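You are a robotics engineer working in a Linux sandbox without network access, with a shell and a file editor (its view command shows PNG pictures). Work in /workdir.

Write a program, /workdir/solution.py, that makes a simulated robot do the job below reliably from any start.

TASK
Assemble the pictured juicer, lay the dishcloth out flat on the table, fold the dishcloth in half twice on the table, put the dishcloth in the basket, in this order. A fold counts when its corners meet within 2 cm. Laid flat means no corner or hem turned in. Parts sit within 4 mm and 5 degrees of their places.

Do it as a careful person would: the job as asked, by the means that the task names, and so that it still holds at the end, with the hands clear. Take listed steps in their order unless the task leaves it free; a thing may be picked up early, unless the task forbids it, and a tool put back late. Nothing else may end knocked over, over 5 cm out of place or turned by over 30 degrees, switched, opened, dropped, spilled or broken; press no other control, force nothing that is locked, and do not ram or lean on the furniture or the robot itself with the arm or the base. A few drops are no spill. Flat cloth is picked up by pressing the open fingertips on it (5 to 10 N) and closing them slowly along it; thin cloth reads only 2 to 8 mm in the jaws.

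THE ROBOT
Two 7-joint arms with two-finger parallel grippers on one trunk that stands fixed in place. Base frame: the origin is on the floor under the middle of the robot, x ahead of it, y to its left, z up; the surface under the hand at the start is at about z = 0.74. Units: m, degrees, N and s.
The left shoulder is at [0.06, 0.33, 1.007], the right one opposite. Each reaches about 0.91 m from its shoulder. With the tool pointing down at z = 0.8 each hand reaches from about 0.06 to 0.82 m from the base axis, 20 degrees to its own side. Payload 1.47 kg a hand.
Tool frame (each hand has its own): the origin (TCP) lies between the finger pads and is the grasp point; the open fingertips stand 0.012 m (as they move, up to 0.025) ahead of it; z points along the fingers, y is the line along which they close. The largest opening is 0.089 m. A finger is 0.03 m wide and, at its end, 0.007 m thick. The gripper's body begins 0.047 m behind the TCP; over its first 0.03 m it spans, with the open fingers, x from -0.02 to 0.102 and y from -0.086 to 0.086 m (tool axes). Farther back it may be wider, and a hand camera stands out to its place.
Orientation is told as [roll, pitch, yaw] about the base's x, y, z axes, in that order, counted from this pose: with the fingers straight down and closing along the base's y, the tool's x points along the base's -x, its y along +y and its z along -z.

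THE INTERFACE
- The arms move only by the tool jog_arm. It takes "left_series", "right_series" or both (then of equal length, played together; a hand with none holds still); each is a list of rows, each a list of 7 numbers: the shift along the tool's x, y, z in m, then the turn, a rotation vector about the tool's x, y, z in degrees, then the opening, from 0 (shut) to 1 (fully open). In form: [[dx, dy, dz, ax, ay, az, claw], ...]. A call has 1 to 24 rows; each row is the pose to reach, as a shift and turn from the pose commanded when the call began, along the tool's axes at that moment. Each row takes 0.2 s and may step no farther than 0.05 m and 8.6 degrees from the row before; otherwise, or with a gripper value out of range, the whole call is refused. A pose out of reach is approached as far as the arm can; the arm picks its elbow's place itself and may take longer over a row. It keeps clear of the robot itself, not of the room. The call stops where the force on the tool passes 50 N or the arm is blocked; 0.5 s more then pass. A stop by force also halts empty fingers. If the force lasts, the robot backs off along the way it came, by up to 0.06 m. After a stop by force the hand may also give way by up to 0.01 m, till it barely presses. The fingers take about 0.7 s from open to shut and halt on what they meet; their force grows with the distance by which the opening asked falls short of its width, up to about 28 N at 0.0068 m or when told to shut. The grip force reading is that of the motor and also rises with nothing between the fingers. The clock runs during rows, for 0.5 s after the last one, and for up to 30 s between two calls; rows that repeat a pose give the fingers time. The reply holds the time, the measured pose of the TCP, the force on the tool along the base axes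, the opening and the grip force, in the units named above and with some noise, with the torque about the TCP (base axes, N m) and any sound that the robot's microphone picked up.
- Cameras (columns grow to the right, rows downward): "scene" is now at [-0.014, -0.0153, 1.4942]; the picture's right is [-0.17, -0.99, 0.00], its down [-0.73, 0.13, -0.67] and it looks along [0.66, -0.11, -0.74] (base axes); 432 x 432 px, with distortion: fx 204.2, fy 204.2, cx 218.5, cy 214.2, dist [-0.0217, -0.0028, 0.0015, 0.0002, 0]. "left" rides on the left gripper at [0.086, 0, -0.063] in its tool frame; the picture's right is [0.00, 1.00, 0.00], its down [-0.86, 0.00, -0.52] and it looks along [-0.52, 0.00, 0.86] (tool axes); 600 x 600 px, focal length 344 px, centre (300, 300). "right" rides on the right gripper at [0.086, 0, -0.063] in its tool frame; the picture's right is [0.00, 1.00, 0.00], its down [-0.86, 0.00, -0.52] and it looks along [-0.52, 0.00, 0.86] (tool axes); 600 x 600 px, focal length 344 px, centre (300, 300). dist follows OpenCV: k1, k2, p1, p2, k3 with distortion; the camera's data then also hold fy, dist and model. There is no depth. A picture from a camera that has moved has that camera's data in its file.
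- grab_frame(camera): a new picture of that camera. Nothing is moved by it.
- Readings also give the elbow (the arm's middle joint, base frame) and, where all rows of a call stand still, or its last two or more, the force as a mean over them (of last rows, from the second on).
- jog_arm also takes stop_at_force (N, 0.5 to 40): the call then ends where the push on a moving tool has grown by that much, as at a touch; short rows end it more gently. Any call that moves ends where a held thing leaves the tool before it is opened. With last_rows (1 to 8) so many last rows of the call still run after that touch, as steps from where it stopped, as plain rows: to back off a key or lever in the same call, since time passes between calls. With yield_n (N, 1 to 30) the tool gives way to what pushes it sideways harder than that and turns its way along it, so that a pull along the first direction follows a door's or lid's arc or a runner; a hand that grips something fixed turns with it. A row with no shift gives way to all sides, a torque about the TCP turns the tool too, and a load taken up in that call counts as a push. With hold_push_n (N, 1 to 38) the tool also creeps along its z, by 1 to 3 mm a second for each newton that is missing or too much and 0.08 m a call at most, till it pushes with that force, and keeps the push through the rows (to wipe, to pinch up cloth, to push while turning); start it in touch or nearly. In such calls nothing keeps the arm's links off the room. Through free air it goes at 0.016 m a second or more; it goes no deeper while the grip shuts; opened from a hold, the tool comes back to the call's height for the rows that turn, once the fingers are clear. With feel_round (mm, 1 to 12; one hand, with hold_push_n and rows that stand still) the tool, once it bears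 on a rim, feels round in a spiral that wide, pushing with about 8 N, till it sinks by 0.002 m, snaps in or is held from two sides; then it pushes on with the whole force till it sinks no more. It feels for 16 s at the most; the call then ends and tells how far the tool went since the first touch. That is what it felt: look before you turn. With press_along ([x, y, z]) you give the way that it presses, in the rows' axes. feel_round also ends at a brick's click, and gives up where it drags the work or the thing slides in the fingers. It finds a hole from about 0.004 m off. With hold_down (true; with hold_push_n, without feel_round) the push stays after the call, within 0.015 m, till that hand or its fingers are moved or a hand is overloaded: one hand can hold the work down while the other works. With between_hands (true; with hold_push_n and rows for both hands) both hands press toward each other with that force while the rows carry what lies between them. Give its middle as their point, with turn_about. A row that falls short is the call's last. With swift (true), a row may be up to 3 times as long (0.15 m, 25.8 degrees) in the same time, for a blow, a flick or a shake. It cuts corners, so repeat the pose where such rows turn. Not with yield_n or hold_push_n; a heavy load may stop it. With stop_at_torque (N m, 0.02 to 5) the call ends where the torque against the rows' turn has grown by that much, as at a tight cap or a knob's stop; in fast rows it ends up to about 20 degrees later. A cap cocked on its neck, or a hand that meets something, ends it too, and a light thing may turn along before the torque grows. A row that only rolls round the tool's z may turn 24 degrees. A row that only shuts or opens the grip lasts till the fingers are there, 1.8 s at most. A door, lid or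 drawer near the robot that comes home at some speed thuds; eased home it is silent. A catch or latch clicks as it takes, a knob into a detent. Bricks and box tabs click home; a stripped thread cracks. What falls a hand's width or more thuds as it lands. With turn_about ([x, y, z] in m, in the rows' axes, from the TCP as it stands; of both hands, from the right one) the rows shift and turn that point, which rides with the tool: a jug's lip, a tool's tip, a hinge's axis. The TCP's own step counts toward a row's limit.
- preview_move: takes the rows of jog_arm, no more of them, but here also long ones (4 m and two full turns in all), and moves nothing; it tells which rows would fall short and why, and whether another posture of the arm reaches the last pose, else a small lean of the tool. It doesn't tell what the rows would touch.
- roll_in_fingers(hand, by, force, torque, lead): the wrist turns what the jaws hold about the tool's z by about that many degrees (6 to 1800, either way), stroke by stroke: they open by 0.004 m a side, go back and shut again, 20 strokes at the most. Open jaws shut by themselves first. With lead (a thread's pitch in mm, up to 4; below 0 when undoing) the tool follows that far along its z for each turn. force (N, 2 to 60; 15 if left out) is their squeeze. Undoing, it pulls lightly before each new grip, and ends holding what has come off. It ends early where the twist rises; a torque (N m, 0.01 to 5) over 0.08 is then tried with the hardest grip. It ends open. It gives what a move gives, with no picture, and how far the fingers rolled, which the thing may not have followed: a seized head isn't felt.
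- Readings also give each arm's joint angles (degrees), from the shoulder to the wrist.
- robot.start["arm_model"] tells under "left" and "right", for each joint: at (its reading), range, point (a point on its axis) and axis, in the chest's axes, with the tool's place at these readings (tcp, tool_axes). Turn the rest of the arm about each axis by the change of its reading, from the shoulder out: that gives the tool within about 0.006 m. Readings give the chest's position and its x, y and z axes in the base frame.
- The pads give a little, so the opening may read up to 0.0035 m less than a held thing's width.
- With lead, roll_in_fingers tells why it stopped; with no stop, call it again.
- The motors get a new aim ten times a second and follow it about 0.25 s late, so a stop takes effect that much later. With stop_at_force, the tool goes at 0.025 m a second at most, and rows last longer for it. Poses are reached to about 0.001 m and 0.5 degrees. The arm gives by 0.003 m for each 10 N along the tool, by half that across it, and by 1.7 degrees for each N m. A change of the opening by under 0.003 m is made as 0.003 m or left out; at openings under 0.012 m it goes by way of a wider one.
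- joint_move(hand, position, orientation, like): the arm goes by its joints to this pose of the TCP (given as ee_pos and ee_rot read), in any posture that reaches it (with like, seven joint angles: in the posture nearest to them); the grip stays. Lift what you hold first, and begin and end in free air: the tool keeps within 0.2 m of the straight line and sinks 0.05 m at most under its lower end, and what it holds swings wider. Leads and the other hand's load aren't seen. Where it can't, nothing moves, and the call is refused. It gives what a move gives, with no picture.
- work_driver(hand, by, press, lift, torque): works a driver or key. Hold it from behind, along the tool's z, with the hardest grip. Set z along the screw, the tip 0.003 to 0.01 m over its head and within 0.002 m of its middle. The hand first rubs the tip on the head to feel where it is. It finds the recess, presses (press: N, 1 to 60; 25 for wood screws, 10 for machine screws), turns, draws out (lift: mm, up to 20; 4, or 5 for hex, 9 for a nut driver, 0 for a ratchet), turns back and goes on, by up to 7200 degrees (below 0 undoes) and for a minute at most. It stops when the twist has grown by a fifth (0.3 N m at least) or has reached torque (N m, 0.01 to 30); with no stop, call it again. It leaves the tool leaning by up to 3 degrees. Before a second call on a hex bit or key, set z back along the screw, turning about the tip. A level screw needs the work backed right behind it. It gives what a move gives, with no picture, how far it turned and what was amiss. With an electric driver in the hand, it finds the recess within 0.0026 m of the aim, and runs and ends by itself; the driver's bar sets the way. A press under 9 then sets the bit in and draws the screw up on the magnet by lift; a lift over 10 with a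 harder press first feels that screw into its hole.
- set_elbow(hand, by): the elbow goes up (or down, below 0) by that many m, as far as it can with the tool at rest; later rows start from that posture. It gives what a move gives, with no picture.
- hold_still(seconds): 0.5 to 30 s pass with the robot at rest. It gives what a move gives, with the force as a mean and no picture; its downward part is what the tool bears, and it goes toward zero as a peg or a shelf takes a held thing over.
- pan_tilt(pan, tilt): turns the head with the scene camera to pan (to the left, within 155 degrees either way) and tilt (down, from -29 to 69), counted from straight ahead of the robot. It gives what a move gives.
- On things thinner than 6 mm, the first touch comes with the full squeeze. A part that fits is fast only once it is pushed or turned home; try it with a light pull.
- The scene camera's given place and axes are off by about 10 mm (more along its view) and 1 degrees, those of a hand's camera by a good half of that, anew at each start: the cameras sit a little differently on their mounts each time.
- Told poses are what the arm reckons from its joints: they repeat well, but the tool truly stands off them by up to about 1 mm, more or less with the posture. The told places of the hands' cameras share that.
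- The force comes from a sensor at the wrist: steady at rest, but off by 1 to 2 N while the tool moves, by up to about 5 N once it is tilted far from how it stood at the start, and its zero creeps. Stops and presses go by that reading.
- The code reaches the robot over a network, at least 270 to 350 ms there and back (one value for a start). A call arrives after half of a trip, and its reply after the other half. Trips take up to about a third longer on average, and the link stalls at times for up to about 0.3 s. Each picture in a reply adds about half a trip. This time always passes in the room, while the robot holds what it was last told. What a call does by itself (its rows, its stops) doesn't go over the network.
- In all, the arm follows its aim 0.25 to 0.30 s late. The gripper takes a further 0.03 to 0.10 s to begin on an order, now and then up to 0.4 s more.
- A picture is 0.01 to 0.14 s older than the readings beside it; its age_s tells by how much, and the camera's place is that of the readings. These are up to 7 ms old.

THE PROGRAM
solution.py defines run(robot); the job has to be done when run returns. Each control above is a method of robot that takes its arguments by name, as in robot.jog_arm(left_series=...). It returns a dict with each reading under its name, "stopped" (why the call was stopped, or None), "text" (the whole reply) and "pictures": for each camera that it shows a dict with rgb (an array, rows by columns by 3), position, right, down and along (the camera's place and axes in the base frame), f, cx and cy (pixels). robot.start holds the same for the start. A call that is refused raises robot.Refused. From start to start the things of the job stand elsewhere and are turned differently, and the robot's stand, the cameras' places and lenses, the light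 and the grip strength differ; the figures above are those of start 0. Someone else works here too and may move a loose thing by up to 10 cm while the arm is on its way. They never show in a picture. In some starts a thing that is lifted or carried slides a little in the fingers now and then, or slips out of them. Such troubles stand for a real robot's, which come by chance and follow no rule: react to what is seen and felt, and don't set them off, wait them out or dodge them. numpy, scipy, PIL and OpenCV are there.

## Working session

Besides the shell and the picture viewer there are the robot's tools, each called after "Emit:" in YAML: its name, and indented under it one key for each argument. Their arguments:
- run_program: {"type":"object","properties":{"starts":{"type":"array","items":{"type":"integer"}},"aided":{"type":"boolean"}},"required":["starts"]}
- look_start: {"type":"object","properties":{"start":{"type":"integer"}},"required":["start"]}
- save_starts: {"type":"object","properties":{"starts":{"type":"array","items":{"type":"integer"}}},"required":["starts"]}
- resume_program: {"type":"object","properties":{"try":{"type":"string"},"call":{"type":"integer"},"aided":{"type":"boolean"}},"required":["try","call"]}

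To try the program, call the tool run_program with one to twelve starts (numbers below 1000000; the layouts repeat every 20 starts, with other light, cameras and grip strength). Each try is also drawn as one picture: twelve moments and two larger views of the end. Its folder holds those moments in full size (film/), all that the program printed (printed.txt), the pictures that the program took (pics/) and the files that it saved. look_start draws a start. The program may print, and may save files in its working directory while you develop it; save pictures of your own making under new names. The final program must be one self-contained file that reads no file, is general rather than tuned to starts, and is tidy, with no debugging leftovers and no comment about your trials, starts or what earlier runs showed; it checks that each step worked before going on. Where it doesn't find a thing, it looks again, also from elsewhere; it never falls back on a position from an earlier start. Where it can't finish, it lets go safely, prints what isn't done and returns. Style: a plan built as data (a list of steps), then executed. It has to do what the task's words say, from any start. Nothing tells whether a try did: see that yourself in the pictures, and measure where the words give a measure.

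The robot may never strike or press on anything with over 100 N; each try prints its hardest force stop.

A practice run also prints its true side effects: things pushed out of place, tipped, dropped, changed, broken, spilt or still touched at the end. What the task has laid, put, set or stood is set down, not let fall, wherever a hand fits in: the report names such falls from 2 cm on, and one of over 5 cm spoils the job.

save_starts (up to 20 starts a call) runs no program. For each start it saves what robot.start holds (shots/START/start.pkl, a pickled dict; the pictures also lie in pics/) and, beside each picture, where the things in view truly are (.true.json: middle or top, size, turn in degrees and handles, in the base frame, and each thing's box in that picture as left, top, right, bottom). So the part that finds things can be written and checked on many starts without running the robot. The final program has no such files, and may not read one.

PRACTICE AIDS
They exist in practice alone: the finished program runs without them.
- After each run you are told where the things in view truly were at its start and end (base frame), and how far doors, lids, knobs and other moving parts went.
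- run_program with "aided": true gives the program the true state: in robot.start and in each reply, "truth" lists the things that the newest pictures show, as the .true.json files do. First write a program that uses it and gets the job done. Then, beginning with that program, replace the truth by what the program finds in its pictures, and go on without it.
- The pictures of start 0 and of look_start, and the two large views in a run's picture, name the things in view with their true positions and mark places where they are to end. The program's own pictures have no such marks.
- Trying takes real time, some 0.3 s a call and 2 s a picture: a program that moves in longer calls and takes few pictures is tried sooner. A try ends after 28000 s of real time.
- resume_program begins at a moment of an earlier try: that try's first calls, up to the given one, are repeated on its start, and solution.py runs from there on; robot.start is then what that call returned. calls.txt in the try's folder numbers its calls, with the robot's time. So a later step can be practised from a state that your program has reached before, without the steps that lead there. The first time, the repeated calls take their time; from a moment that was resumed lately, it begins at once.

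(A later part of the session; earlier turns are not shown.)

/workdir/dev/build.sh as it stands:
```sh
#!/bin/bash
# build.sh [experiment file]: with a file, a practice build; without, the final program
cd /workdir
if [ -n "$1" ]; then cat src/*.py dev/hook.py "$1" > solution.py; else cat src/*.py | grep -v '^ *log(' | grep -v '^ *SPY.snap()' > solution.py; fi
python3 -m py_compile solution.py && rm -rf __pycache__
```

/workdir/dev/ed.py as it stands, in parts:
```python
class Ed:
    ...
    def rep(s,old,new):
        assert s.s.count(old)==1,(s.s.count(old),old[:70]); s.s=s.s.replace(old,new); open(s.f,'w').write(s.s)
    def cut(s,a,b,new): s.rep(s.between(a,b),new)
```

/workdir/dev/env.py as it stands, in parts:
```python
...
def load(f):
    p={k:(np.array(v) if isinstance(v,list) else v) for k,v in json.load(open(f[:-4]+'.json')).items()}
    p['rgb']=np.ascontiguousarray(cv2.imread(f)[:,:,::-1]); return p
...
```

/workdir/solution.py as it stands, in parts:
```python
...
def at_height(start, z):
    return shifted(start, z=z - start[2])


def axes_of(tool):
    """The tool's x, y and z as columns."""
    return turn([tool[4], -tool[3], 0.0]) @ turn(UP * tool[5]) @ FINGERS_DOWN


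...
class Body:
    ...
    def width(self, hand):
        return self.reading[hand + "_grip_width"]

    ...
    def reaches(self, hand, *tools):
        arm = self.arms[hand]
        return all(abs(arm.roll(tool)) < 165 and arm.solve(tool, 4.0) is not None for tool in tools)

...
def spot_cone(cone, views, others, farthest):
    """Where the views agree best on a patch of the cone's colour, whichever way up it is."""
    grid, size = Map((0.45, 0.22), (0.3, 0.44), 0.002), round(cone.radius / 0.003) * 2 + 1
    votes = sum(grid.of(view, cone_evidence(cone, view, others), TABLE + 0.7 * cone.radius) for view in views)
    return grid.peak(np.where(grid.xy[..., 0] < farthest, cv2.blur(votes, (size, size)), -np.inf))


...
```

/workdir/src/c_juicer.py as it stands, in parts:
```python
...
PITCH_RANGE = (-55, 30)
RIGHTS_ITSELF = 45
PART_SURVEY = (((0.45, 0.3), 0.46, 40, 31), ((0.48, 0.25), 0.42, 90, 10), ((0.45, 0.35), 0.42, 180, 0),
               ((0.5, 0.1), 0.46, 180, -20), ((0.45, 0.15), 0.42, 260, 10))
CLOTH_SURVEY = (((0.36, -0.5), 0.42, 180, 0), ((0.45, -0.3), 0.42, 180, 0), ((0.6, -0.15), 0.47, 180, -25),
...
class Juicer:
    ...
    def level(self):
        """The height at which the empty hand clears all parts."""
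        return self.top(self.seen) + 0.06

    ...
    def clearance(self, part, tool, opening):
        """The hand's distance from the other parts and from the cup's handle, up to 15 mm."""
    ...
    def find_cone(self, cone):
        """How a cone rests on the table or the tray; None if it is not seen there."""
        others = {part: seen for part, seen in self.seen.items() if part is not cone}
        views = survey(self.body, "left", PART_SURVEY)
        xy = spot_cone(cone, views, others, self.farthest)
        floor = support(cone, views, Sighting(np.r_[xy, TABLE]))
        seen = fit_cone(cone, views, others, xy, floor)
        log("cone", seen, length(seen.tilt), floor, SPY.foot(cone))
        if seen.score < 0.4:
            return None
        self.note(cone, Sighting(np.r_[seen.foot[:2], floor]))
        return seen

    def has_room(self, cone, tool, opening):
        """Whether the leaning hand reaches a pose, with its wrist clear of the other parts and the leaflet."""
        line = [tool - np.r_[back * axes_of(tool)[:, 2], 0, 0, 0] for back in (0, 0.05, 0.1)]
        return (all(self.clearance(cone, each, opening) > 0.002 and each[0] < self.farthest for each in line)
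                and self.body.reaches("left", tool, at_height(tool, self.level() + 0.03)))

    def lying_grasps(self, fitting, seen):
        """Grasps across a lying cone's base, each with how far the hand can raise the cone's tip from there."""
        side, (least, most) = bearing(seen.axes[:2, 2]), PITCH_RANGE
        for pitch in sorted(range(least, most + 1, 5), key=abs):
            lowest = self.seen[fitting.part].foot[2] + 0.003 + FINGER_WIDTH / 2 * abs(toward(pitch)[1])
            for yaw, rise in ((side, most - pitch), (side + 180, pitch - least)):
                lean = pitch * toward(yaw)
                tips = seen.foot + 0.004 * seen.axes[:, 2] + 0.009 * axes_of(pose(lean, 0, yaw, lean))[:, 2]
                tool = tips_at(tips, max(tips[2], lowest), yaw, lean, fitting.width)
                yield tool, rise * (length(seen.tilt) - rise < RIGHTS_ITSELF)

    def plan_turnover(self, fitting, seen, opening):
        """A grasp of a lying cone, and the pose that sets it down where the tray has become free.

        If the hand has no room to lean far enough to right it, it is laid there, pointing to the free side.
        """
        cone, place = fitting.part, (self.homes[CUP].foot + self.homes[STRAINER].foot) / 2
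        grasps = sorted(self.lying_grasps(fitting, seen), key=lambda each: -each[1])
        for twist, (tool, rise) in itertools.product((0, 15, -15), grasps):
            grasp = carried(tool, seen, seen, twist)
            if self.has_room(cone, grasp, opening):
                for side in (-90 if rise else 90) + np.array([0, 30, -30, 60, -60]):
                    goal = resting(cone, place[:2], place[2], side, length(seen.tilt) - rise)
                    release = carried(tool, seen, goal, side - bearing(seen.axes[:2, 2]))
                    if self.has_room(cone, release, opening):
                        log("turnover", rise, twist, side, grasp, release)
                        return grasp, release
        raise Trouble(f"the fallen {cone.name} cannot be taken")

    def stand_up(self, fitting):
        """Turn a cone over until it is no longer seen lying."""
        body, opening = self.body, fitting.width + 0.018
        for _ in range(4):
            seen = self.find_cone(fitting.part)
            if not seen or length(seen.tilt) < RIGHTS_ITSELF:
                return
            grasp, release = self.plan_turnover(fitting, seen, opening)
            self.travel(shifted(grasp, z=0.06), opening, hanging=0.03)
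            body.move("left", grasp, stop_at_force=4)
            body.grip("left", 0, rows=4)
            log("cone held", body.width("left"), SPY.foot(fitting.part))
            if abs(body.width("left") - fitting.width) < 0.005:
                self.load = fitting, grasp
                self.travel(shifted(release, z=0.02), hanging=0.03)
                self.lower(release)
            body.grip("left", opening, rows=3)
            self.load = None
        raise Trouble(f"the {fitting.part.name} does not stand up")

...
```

```bash
cd /workdir && sed -n 295,436p src/e_cloth.py; cat dev/ed.py
```

```text
            choices.append((merit * 0.5 ** sum(length(places - each) < 0.06 for each in self.tried), hem))
        for merit, hem in sorted(choices, key=lambda choice: -choice[0]):
            if merit > 0.02 and self.can_take(hem):
                log("side", round(merit, 3), hem.left.place, hem.left.sense, hem.right.place, hem.right.sense, hem.share, hem.long)
                self.tried.append(np.r_[hem.left.place, hem.right.place])
                return hem
        return None

    def span(self):
        return length(self.tips("right")[:3] - self.tips("left")[:3])

    def tension(self):
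        """How hard the hem pulls the hands together."""
        self.body.reading = self.body.robot.hold_still(seconds=0.5)
        return (self.body.force("left") - self.body.force("right")) @ unit(
            self.tips("right")[:3] - self.tips("left")[:3]) / 2

    def hang(self, direction):
        """Lift the cloth by both hands and draw its hem taut; tell how far apart they are."""
        line, span = np.r_[self.place() + (0.17, -0.12), HANG_HEIGHT, direction], min(self.span() - 0.01, 0.3)
        gaps = self.basket.distance(self.outline.points)
        away = 0.06 * (gaps.min() < 0.01) * unit(self.outline.points[gaps.argmin()] - self.basket.centre)
        self.carry({hand: [at_height(shifted(self.tips(hand), away), TABLE + up) for up in (0.03, 0.1)] + way
                    for hand, way in self.hem_ways(span, [line]).items()}, step=0.03, wait=3)
        slack = self.tension()
        log("hung", span, slack, SPY.cloth())
        for _ in range(5):
            self.carry(self.hem_ways(0.42, [line]), stop_at_force=3, step=0.01)
            pull = self.tension() - slack
            log("stretched", self.span(), pull, SPY.cloth())
            if pull > 1 or self.span() > 0.41:
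                break
        return self.span() - pull / 600 - 0.002

    def laying_ways(self, span, end, way, drop, room, skew):
        """Ways that lay the hanging cloth down toward an end line, from as far back as the left hand reaches.

        The right hand may begin farther back than the left one, by up to `skew`.
        """
        for lack in np.arange(0, 0.2, 0.01):
            run, twist = room - lack + min(lack, skew) / 2, math.degrees(math.asin(min(lack, skew) / span))
            lines = [end + np.r_[-back * way, up, -twist * back / run] for back, up in laying_curve(drop, run)]
            ways = self.hem_ways(span, [lines[0] + (0, 0, 0.04, 0), *lines])
            if not self.body.arms["left"].strain(self.holding_pose("left", ways["left"][0])):
                break
        log("room", room, lack, twist, end)
        return ways

    def ways_inward(self, span, share, flap):
        """Ways that lay the cloth in its place, by a long hem that ends on the near side."""
        wide, deep = CLOTH_SIZE
        end = np.r_[self.place() + (flap, -span / 2 - share * (wide - span)), TABLE + 0.008, -90]
        return self.laying_ways(span, end, toward(180), deep - flap, deep + 0.05, 0.0)

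    def ways_leftward(self, span, share, flap):
        """Ways that lay the cloth by a short hem, which ends as far left as the juicer leaves room for the hands."""
        wide, deep = CLOTH_SIZE
        x = max(self.edge - 0.02, CLEAR_OF_ARMS) + span / 2 + share * (deep - span)
        for y in self.place()[1] - np.arange(0, 0.035, 0.01):
            ways = self.hem_ways(span, [(x, y - PINCH_OPENING / 2, TABLE + 0.008, 0)])
            tools = [self.holding_pose(hand, way[0]) for hand, way in ways.items()]
            if all(self.clearance(tool, PINCH_OPENING) > 0.008 for tool in tools):
                break
        return self.laying_ways(span, np.array([x, y - flap, TABLE + 0.008, 0]), toward(90), wide - flap,
                                min(wide + 0.05, y - flap - self.end - 0.1), 0.45 * span)

    def shake_out(self, hem):
        """Take the cloth by two spots of a hem, let it hang and lay it down again."""
        direction = bearing(hem.right.place - hem.left.place)
        crowded = direction > -70 or not hem.long
        self.take_corner("right", hem.right, direction + 180, elbow_out=0.18 * crowded)
        if crowded:
            tips = self.tips("right")
            self.carry({"right": [pose(tips, TABLE + 0.03, tips[5], (0, 30 * ramp(tips[1] - self.end, 0.1, 0.25)))]})
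        self.take_corner("left", hem.left, direction + 180)
        span, flap = self.hang(np.clip(direction, -90, -20)), PINCH_OPENING + self.depth
        long = hem.long or span > 0.31
        way = toward(180 if long else 90)
        ways = (self.ways_inward if long else self.ways_leftward)(span, hem.share, flap)
        self.carry({hand: way[:1] for hand, way in ways.items()}, step=0.03, wait=4)
        log("over", SPY.cloth())
        self.carry({hand: way[1:] for hand, way in ways.items()}, step=0.045)
        log("laid", SPY.cloth())
        if long and self.outward("right") @ way < 0:
            self.let_go(dict.fromkeys(HANDS, way), PINCH_OPENING, flap + 0.016)
        else:
            self.smooth_out(dict.fromkeys(HANDS, way))

    def draw_out(self):
        """Lift the cloth with the right hand, by a corner if one can be had, and trail it onto the table."""
        for corner in sorted(self.outline.corners, key=lambda corner: -corner.quality):
            yaw = 180 + wrap(bearing(corner.onward), 180)
            if self.plan_corner("right", corner, yaw):
                log("draw", corner.place)
                with suppress(Trouble):
                    self.take_corner("right", corner, yaw)
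            if self.holds("right"):
                self.carry({"right": [at_height(self.tips("right"), HANG_HEIGHT)]}, step=0.03)
                return self.put_down()
        raise Trouble("no corner of the dishcloth can be taken")

    def look_at_basket(self):
        """Measure where the basket stands; tell the views."""
        views = self.views_of(self.basket.centre, ((0, -0.08), -10), ((0, 0.08), -15))
        self.basket = find_basket(views, self.basket.centre, 0.13)
        return views

    def move_basket(self, goal):
        """Take the basket by its near rim, clear of the cloth, and slide it until it is seen in a new place."""
        body = self.body
        for _ in range(3):
            if length(self.basket.centre - goal.centre) < 0.014 and abs(self.basket.yaw - goal.yaw) < 7:
                return
            log("nudge", goal)
            aside = max((0, 0.04, -0.04, 0.08, -0.08), key=lambda aside: min(
                0.04, np.linalg.norm(self.outline.points - self.basket.near_rim(aside), axis=1).min()))
            ends = [pose(each.near_rim(aside), BASKET_RIM - 0.014, each.yaw + 180) for each in (self.basket, goal)]
            lean = max((self.holding_pose("right", tips)[3:5] for tips in ends), key=length)
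            start, end = (tips_at(tips, tips[2], tips[5], lean) for tips in ends)
            self.hover("right", start, RIM_OPENING)
            if not body.move("right", shifted(start, z=0.03), start, stop_at_force=6):
                body.grip("right", 0, rows=4)
                log("rim", body.width("right"))
                body.move("right", *np.linspace(start, end, 9), step=0.006)
                body.grip("right", RIM_OPENING, rows=3)
            body.move("right", shifted(body.aim["right"], z=0.06))
            self.look_at_basket()

    def make_room(self):
        """Look at the basket, and slide it back as far as it stands where the cloth is to be worked."""
        self.look_at_basket()
        lack = max(self.place()[0] + CLOTH_SIZE[1] + 0.04, self.edge + CLOTH_SIZE[0] + 0.012) - self.basket.front()
        if lack > 0.014:
            self.move_basket(replace(self.basket, centre=self.basket.centre + (lack + 0.004, 0)))

    def iron(self, spot, way):
        """Hold the cloth down at a spot with one finger, and stroke it some way with the other."""
        tools = [tips_at(spot, TABLE + 0.001, bearing(way) + side) for side in (90, 270)]
        for tool in sorted(tools, key=lambda tool: abs(self.body.arms["right"].roll(tool))):
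            stroked = shifted(tool, PINCH_OPENING / 2 * way)
            if (min(self.clearance(tool, 0.0), self.clearance(stroked, PINCH_OPENING)) > 0.004
                    and self.body.reaches("right", tool, stroked)):
class Ed:
    def __init__(s,f): s.f='/workdir/'+f; s.s=open(s.f).read()
    def between(s,a,b):
        assert s.s.count(a)==1,(s.s.count(a),a); i=s.s.index(a); return s.s[i:s.s.index(b,i)] if b else s.s[i:]
    def rep(s,old,new):
        assert s.s.count(old)==1,(s.s.count(old),old[:70]); s.s=s.s.replace(old,new); open(s.f,'w').write(s.s)
    def cut(s,a,b,new): s.rep(s.between(a,b),new)
```

```bash
cd /workdir && sed -n '/^CONE_COLOURS/,$p' src/b_parts.py; ls runs/065_start198/pics | head -80 | tr '\n' ' '
```

```text
CONE_COLOURS = {LIME: "green", LEMON: "yellow"}
CONE_PROFILE = ((1, 0), (1, 0.21), (0.84, 0.45), (0.62, 0.65), (0.36, 0.83), (0.05, 1))


@dataclass(frozen=True)
class Sighting:
    """The middle of a part's foot, its lean as a rotation vector, and how well it fitted."""
    foot: np.ndarray
    score: float = 0.0
    tilt: tuple = (0.0, 0.0)

    @property
    def axes(self):
        return turn([*self.tilt, 0.0])


def circle(count):
    angles = np.linspace(0, 2 * np.pi, count, endpoint=False)
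    return np.column_stack([np.cos(angles), np.sin(angles), np.zeros(count)])


SPOKES = circle(90)


def ring_kernels(radius, step):
    """Filters that average along a ring: plainly, and against its doubled normal angle."""
    reach = math.ceil(radius / step) + 1
    x, y = np.mgrid[-reach:reach + 1, -reach:reach + 1]
    weight = np.maximum(0, 1 - abs(np.hypot(x, y) - radius / step))
    weight, angle = weight / weight.sum(), np.arctan2(x, y)
    return [(weight * wave).astype(np.float32) for wave in (1, np.cos(2 * angle), np.sin(2 * angle))]


def scan_rings(part, views, foot, reach, step=0.0015, taken=()):
    """The place within reach of a foot, and at its height, where the part fits best.

    It does not stand in the places that are taken, given as (foot, radius).
    """
    margin = part.radius + 0.014
    grid = Map(foot, np.add(reach, margin), step)
    total, count = 0, 0
    for view in views:
        score = 0
        for radius, z, weight in part.edges:
            field = edge_field(grid.of(view, view.light, foot[2] + z / 1000), 0.02)
            _, cosine, sine = ring_kernels(radius / 1000, step)
            score += weight * (cv2.filter2D(field[..., 0], -1, cosine)
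                               + cv2.filter2D(field[..., 1], -1, sine))
        for colour, radius, z, weight in part.patches:
            seen = grid.of(view, view.colours[colour], foot[2] + z / 1000)
            score += weight * cv2.filter2D(seen, -1, ring_kernels(radius / 1000, step)[0])
        unhidden = grid.of(view, view.unhidden, foot[2] + part.height / 2)
        shown = cv2.blur(unhidden, (2 * round(part.radius / step) + 1,) * 2) ** 2
        total, count = total + shown * score, count + shown
    scores = np.where((abs(grid.xy - foot[:2]) <= reach).all(2), total / (count + 0.3), -1)
    for other, radius in taken:
        scores[np.linalg.norm(grid.xy - other[:2], axis=2) < radius] = -1
    return Sighting(np.r_[grid.peak(scores), foot[2]], float(scores.max()))


def ring_score(part, view, field, seen):
    """How well the part's rings, where it is supposed to be, lie on a view's edges."""
    radii, heights, weights = np.array(part.edges, float).T
    points = (radii[:, None, None] * SPOKES + heights[:, None, None] * UP) / 1000 @ seen.axes.T + seen.foot
    pixels, edge = view.pixels(points), view.sample(field, points)
    run = np.roll(pixels, 1, 1) - np.roll(pixels, -1, 1)
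    angle = 2 * np.arctan2(run[..., 0], -run[..., 1])
    return weights @ (edge[..., 0] * np.cos(angle) + edge[..., 1] * np.sin(angle)).mean(1)


def fit_rings(part, view, guess, free=2):
    """Lay the part's rings on a view's edges; two free numbers fit its place, five also its height and lean."""
    scale = np.array([0.001, 0.001, 0.001, 1.0, 1.0])
    numbers = np.r_[guess.foot, guess.tilt] / scale

    def sighting(values):
        values = np.r_[values, numbers[free:]] * scale
        return Sighting(values[:3], tilt=tuple(values[3:].tolist()))

    for blur, stride in ((2.0, 1.5), (0.6, 0.4)):
        field = cv2.GaussianBlur(view.edges, (0, 0), blur)
        simplex = numbers[:free] + stride * np.vstack([np.zeros(free), np.eye(free)])
        best = minimize(lambda values: -ring_score(part, view, field, sighting(values)), numbers[:free],
                        method="Nelder-Mead", options={"initial_simplex": simplex, "xatol": 0.04, "fatol": 1e-3})
        numbers[:free] = best.x
    return replace(sighting(best.x), score=-float(best.fun))


def best_bearing(views, images, seen, points, weights):
    """The turn about a part's axis at which weighted points (mm) meet the highest values."""
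    angles = np.arange(-180, 180, 0.5)
    places = np.einsum("tab,pb->tpa", turn(angles[:, None] * UP), np.array(points) / 1000)
    places = places @ seen.axes.T + seen.foot
    score = 0
    for view, image in zip(views, images):
        shown = view.sample(view.unhidden, places).min(1) > 0.9
        if shown.any():
            values = view.sample(image, places) @ weights
            score += np.where(shown, values - np.median(values[shown]), 0)
    return float(angles[np.argmax(score)])


def handle_bearing(views, cup):
    """Where the cup's white handle points."""
    path = ((62, 64), (68, 64), (74, 63), (80, 60), (84, 52), (85, 44))
    points = [(r, side, z) for side in (-2, 2, -13, 13) for r, z in path]
    images = [view.light[..., 2].copy() for view in views]
    return best_bearing(views, images, cup, points, np.repeat([1, 1, -1, -1], len(path)))


def tab_bearing(views, sieve):
    """Where one of the sieve's two upright tabs stands."""
    points = list(itertools.product((-43, -40, -37, -34, 34, 37, 40, 43), (-1, 1), (9, 14, 19, 24)))
    images = [np.clip(view.tint[0], 0.3, 0.9) for view in views]
    return best_bearing(views, images, sieve, points, np.ones(len(points)))


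def support(part, views, seen):
    """The height of what a part stands on: the bare table or the tray."""
    around = np.r_[seen.foot[:2], TABLE] + circle(36) * (part.radius + 0.012)
    wood, pale = (sum(view.sample(view.colours[name], around).sum() for view in views)
                  for name in ("wood", "pale"))
    return TABLE if wood > pale else TRAY


def surface(part, profile=((1, 0), (1, 1))):
    """Points around a part, from its foot, by shares of its radius and of its height."""
    return np.vstack([radius * part.radius * circle(24) + height * part.height * UP for radius, height in profile])


def silhouette(view, points):
    hull = cv2.convexHull(np.round(view.pixels(points)).astype(np.int32))
    return cv2.fillConvexPoly(np.zeros(view.rgb.shape[:2], np.uint8), hull, 1)


def cone_evidence(cone, view, others):
    """One where a view has the cone's colour, minus one where it has not, and zero on other parts."""
    image = (2 * view.colours[CONE_COLOURS[cone]] - 1) * view.unhidden
    for other, seen in others.items():
        image *= 1 - silhouette(view, seen.foot + 1.06 * surface(other))
    return image


def resting(cone, xy, floor, side, tilt):
    """A cone with its middle over a spot, tipped toward a side."""
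    seen = Sighting(np.zeros(3), tilt=tuple((tilt * across(toward(side))).tolist()))
    lowest = (surface(cone, CONE_PROFILE) @ seen.axes[2]).min()
    return replace(seen, foot=np.r_[xy - 0.3 * cone.height * seen.axes[:2, 2], floor - lowest])


def spot_cone(cone, views, others, farthest):
    """Where the views agree best on a patch of the cone's colour, whichever way up it is."""
    grid, size = Map((0.45, 0.22), (0.3, 0.44), 0.002), round(cone.radius / 0.003) * 2 + 1
    votes = sum(grid.of(view, cone_evidence(cone, view, others), TABLE + 0.7 * cone.radius) for view in views)
    return grid.peak(np.where(grid.xy[..., 0] < farthest, cv2.blur(votes, (size, size)), -np.inf))


def fit_cone(cone, views, others, xy, floor):
    """The pose, upright or tipped, in which the cone's silhouettes best cover its colour."""
    images = [cone_evidence(cone, view, others) for view in views]
    areas = [np.pi * (view.focal[0] * cone.radius / length(view.place - (*xy, floor))) ** 2 for view in views]

    def misfit(values):
        seen = resting(cone, values[:2], floor, *values[2:])
        masks = [silhouette(view, seen.foot + surface(cone, CONE_PROFILE) @ seen.axes.T) for view in views]
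        return -np.mean([cv2.mean(image, mask)[0] * cv2.countNonZero(mask) / area
                         for image, mask, area in zip(images, masks, areas)])

    strides = np.vstack([np.zeros(4), np.diag([0.005, 0.005, 30, 10])])
    best = min((minimize(misfit, np.zeros(4), method="Nelder-Mead",
                         options={"initial_simplex": np.r_[xy, side, tilt] + strides, "maxfev": 130})
                for side, tilt in ((0, 0), (0, 115), (90, 115), (180, 115), (270, 115))), key=lambda each: each.fun)
    return replace(resting(cone, best.x[:2], floor, *best.x[2:]), score=-float(best.fun))
000_left.json 000_left.png 000_right.json 000_right.png 000_scene.json 000_scene.png 006_left.json 006_left.png 008_left.json 008_left.png 011_left.json 011_left.png 014_left.json 014_left.png 016_left.json 016_left.png 019_left.json 019_left.png 023_left.json 023_left.png 026_left.json 026_left.png 028_left.json 028_left.png 031_left.json 031_left.png 033_left.json 033_left.png 048_left.json 048_left.png 052_left.json 052_left.png 055_left.json 055_left.png 069_left.json 069_left.png 072_left.json 072_left.png 076_left.json 076_left.png 089_left.json 089_left.png 092_left.json 092_left.png 094_left.json 094_left.png 104_left.json 104_left.png 107_left.json 107_left.png 110_left.json 110_left.png 112_left.json 112_left.png 114_left.json 114_left.png 116_left.json 116_left.png 126_left.json 126_left.png 128_left.json 128_left.png 131_left.json 131_left.png 133_left.json 133_left.png 135_left.json 135_left.png 145_left.json 145_left.png 147_left.json 147_left.png 149_left.json 149_left.png 151_left.json 151_left.png 154_left.json 154_left.png 169_left.json 169_left.png 
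```

```bash
cd /workdir && ls shots | head -30 | tr '\n' ' '; python3 - <<'E'
import json,glob
for s in range(20):
    f=glob.glob(f'shots/{s}/pics/*scene*.true.json')
    if not f: continue
    t=json.load(open(f[0]))
    if s==0: print(t if isinstance(t,list) else t.keys())
    things=t if isinstance(t,list) else t.get('things',t)
    d={}
    for x in things:
        d[x['name']]=x
    parts=[x for n,x in d.items() if any(k in n for k in('cone','cup','strainer','sieve','dome','grip','stand'))]
    def P(x): return x.get('middle') or x.get('top')
    mx=max(P(x)[0] for x in parts)
    for n,x in d.items():
        if 'leaf' in n: print(s, round(mx,3), P(x), x.get('size'), x.get('turn'))
E
```

```text
0 1 10 11 12 13 14 15 16 17 18 19 2 3 4 5 6 7 8 9 dict_keys(['time_s', 'things'])Traceback (most recent call last):
  File "<stdin>", line 13, in <module>
  File "<stdin>", line 13, in <genexpr>
TypeError: 'NoneType' object is not subscriptable
```

```bash
cd /workdir && python3 - <<'E'
import json,glob
t=json.load(open(glob.glob('shots/18/pics/*scene*.true.json')[0]))
for x in t['things']: print(x)
E
```

```text
{'name': 'juicer stand', 'centre': [0.344, 0.033, 0.754], 'size': [0.132, 0.132, 0.028], 'yaw': 21.0, 'tilt': 0, 'foot_top_z': [0.74, 0.768], 'box': [168, 236, 200, 267]}
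{'name': 'juice cup', 'centre': [0.468, 0.388, 0.781], 'size': [0.147, 0.111, 0.075], 'yaw': 16.0, 'tilt': 0, 'foot_top_z': [0.744, 0.819], 'handles': [[0.532, 0.406, 0.789]], 'box': [74, 222, 111, 257]}
{'name': 'pip strainer', 'centre': [0.294, 0.366, 0.757], 'size': [0.12, 0.12, 0.026], 'yaw': -84.0, 'tilt': 0, 'foot_top_z': [0.744, 0.77], 'box': [78, 264, 114, 298]}
{'name': 'pulp sieve', 'centre': [0.536, 0.076, 0.753], 'size': [0.09, 0.09, 0.026], 'yaw': -172.0, 'tilt': 0, 'foot_top_z': [0.74, 0.766], 'box': [161, 207, 180, 225]}
{'name': 'lemon cone', 'centre': [0.368, 0.253, 0.771], 'size': [0.058, 0.058, 0.054], 'yaw': -84.0, 'tilt': 0, 'foot_top_z': [0.744, 0.798], 'box': [121, 248, 137, 264]}
{'name': 'dust dome', 'centre': [0.487, 0.244, 0.778], 'size': [0.119, 0.119, 0.069], 'yaw': -84.0, 'tilt': 0, 'foot_top_z': [0.744, 0.813], 'box': [116, 217, 146, 244]}
{'name': 'lime cone', 'centre': [0.313, 0.199, 0.761], 'size': [0.038, 0.038, 0.034], 'yaw': -84.0, 'tilt': 0, 'foot_top_z': [0.744, 0.778], 'box': [137, 261, 148, 272]}
{'name': 'dome grip', 'centre': [0.272, 0.259, 0.755], 'size': [0.029, 0.029, 0.023], 'yaw': -84.0, 'tilt': 0, 'foot_top_z': [0.744, 0.767], 'box': [122, 275, 130, 284]}
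{'name': 'dishcloth', 'centre': [0.384, -0.302, 0.754], 'corners': [[0.233, -0.334, 0.747], [0.455, -0.418, 0.741], [0.528, -0.287, 0.747], [0.315, -0.13, 0.741]], 'top_z': 0.791, 'own_corners': [[0.512, -0.281, 0.741], [0.455, -0.418, 0.741], [0.273, -0.28, 0.741], [0.315, -0.13, 0.741]], 'lies_open': 0.46, 'box': [225, 202, 282, 258]}
{'name': 'table', 'top': [0.585, 0.215, 0.74], 'size': [1.92, 0.78], 'yaw': 90.0}
{'name': 'linen tray', 'top': [0.789, -0.352, 0.745], 'size': [0.254, 0.204], 'yaw': -82.0}
{'name': 'draining tray', 'centre': [0.388, 0.307, 0.746], 'size': [0.29, 0.33, 0.012], 'yaw': -84.0, 'tilt': 0, 'foot_top_z': [0.74, 0.752], 'box': [73, 215, 157, 309]}
{'name': 'leaflet', 'centre': [0.715, 0.07, 0.873], 'size': [0.42, 0.193, 0.265], 'yaw': -90.0, 'tilt': 0, 'foot_top_z': [0.74, 1.005], 'box': [105, 132, 212, 210]}
```

```bash
cd /workdir && python3 - <<'E'
exec(open('dev/ed.py').read())
e=Ed('src/c_juicer.py')
e.rep("xy = spot_cone(cone, views, others, self.farthest)","xy = spot_cone(cone, views, others, self.farthest - LEAFLET_MARGIN)")
e.rep("RIGHTS_ITSELF = 45\n","RIGHTS_ITSELF = 45\nLEAFLET_MARGIN = 0.05\n")
e.cut("    def has_room(","    def lying_grasps",'''    def has_room(self, cone, tool, opening, gap):
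        """Whether the leaning hand reaches a pose, with its wrist clear of the other parts and the leaflet."""
        line = [tool - np.r_[back * axes_of(tool)[:, 2], 0, 0, 0] for back in (0, 0.05, 0.1)]
        return (all(self.clearance(cone, each, opening) > gap for each in line)
                and max(each[0] for each in line) < self.farthest - LEAFLET_MARGIN
                and self.body.reaches("left", tool, at_height(tool, self.level() + 0.03)))

''')
e.rep("for twist, (tool, rise) in itertools.product((0, 15, -15), grasps):","for gap, twist, (tool, rise) in itertools.product((0.002, -0.008), (0, 15, -15), grasps):")
e.rep("if self.has_room(cone, grasp, opening):","if self.has_room(cone, grasp, opening, gap):")
e.rep("if self.has_room(cone, release, opening):","if self.has_room(cone, release, opening, 0.002):")
e.rep('if abs(body.width("left") - fitting.width) < 0.005:','if abs(body.width("left") - fitting.width) < 0.007:')
E
dev/build.sh && awk 'length>120{print FILENAME": "FNR}' solution.py; wc -l solution.py; grep -n "SPY\|sys\.\|log(" solution.py; python3 - <<'E'
import ast,re
src=open('/workdir/solution.py').read()
t=ast.parse(src)
names=set()
for n in ast.walk(t):
    if isinstance(n,(ast.FunctionDef,ast.ClassDef)): names.add(n.name)
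    if isinstance(n,ast.Name) and isinstance(n.ctx,ast.Store): names.add(n.id)
    if isinstance(n,(ast.Import,ast.ImportFrom)):
        for a in n.names: names.add(a.asname or a.name)
print([n for n in names if len(re.findall(r'\b'+re.escape(n)+r'\b',src))<2])
E
```

```text
2154 solution.py
160:        return np.log(cv2.GaussianBlur(self.rgb.astype(np.float32), (0, 0), 0.8) + 6)
[]
```

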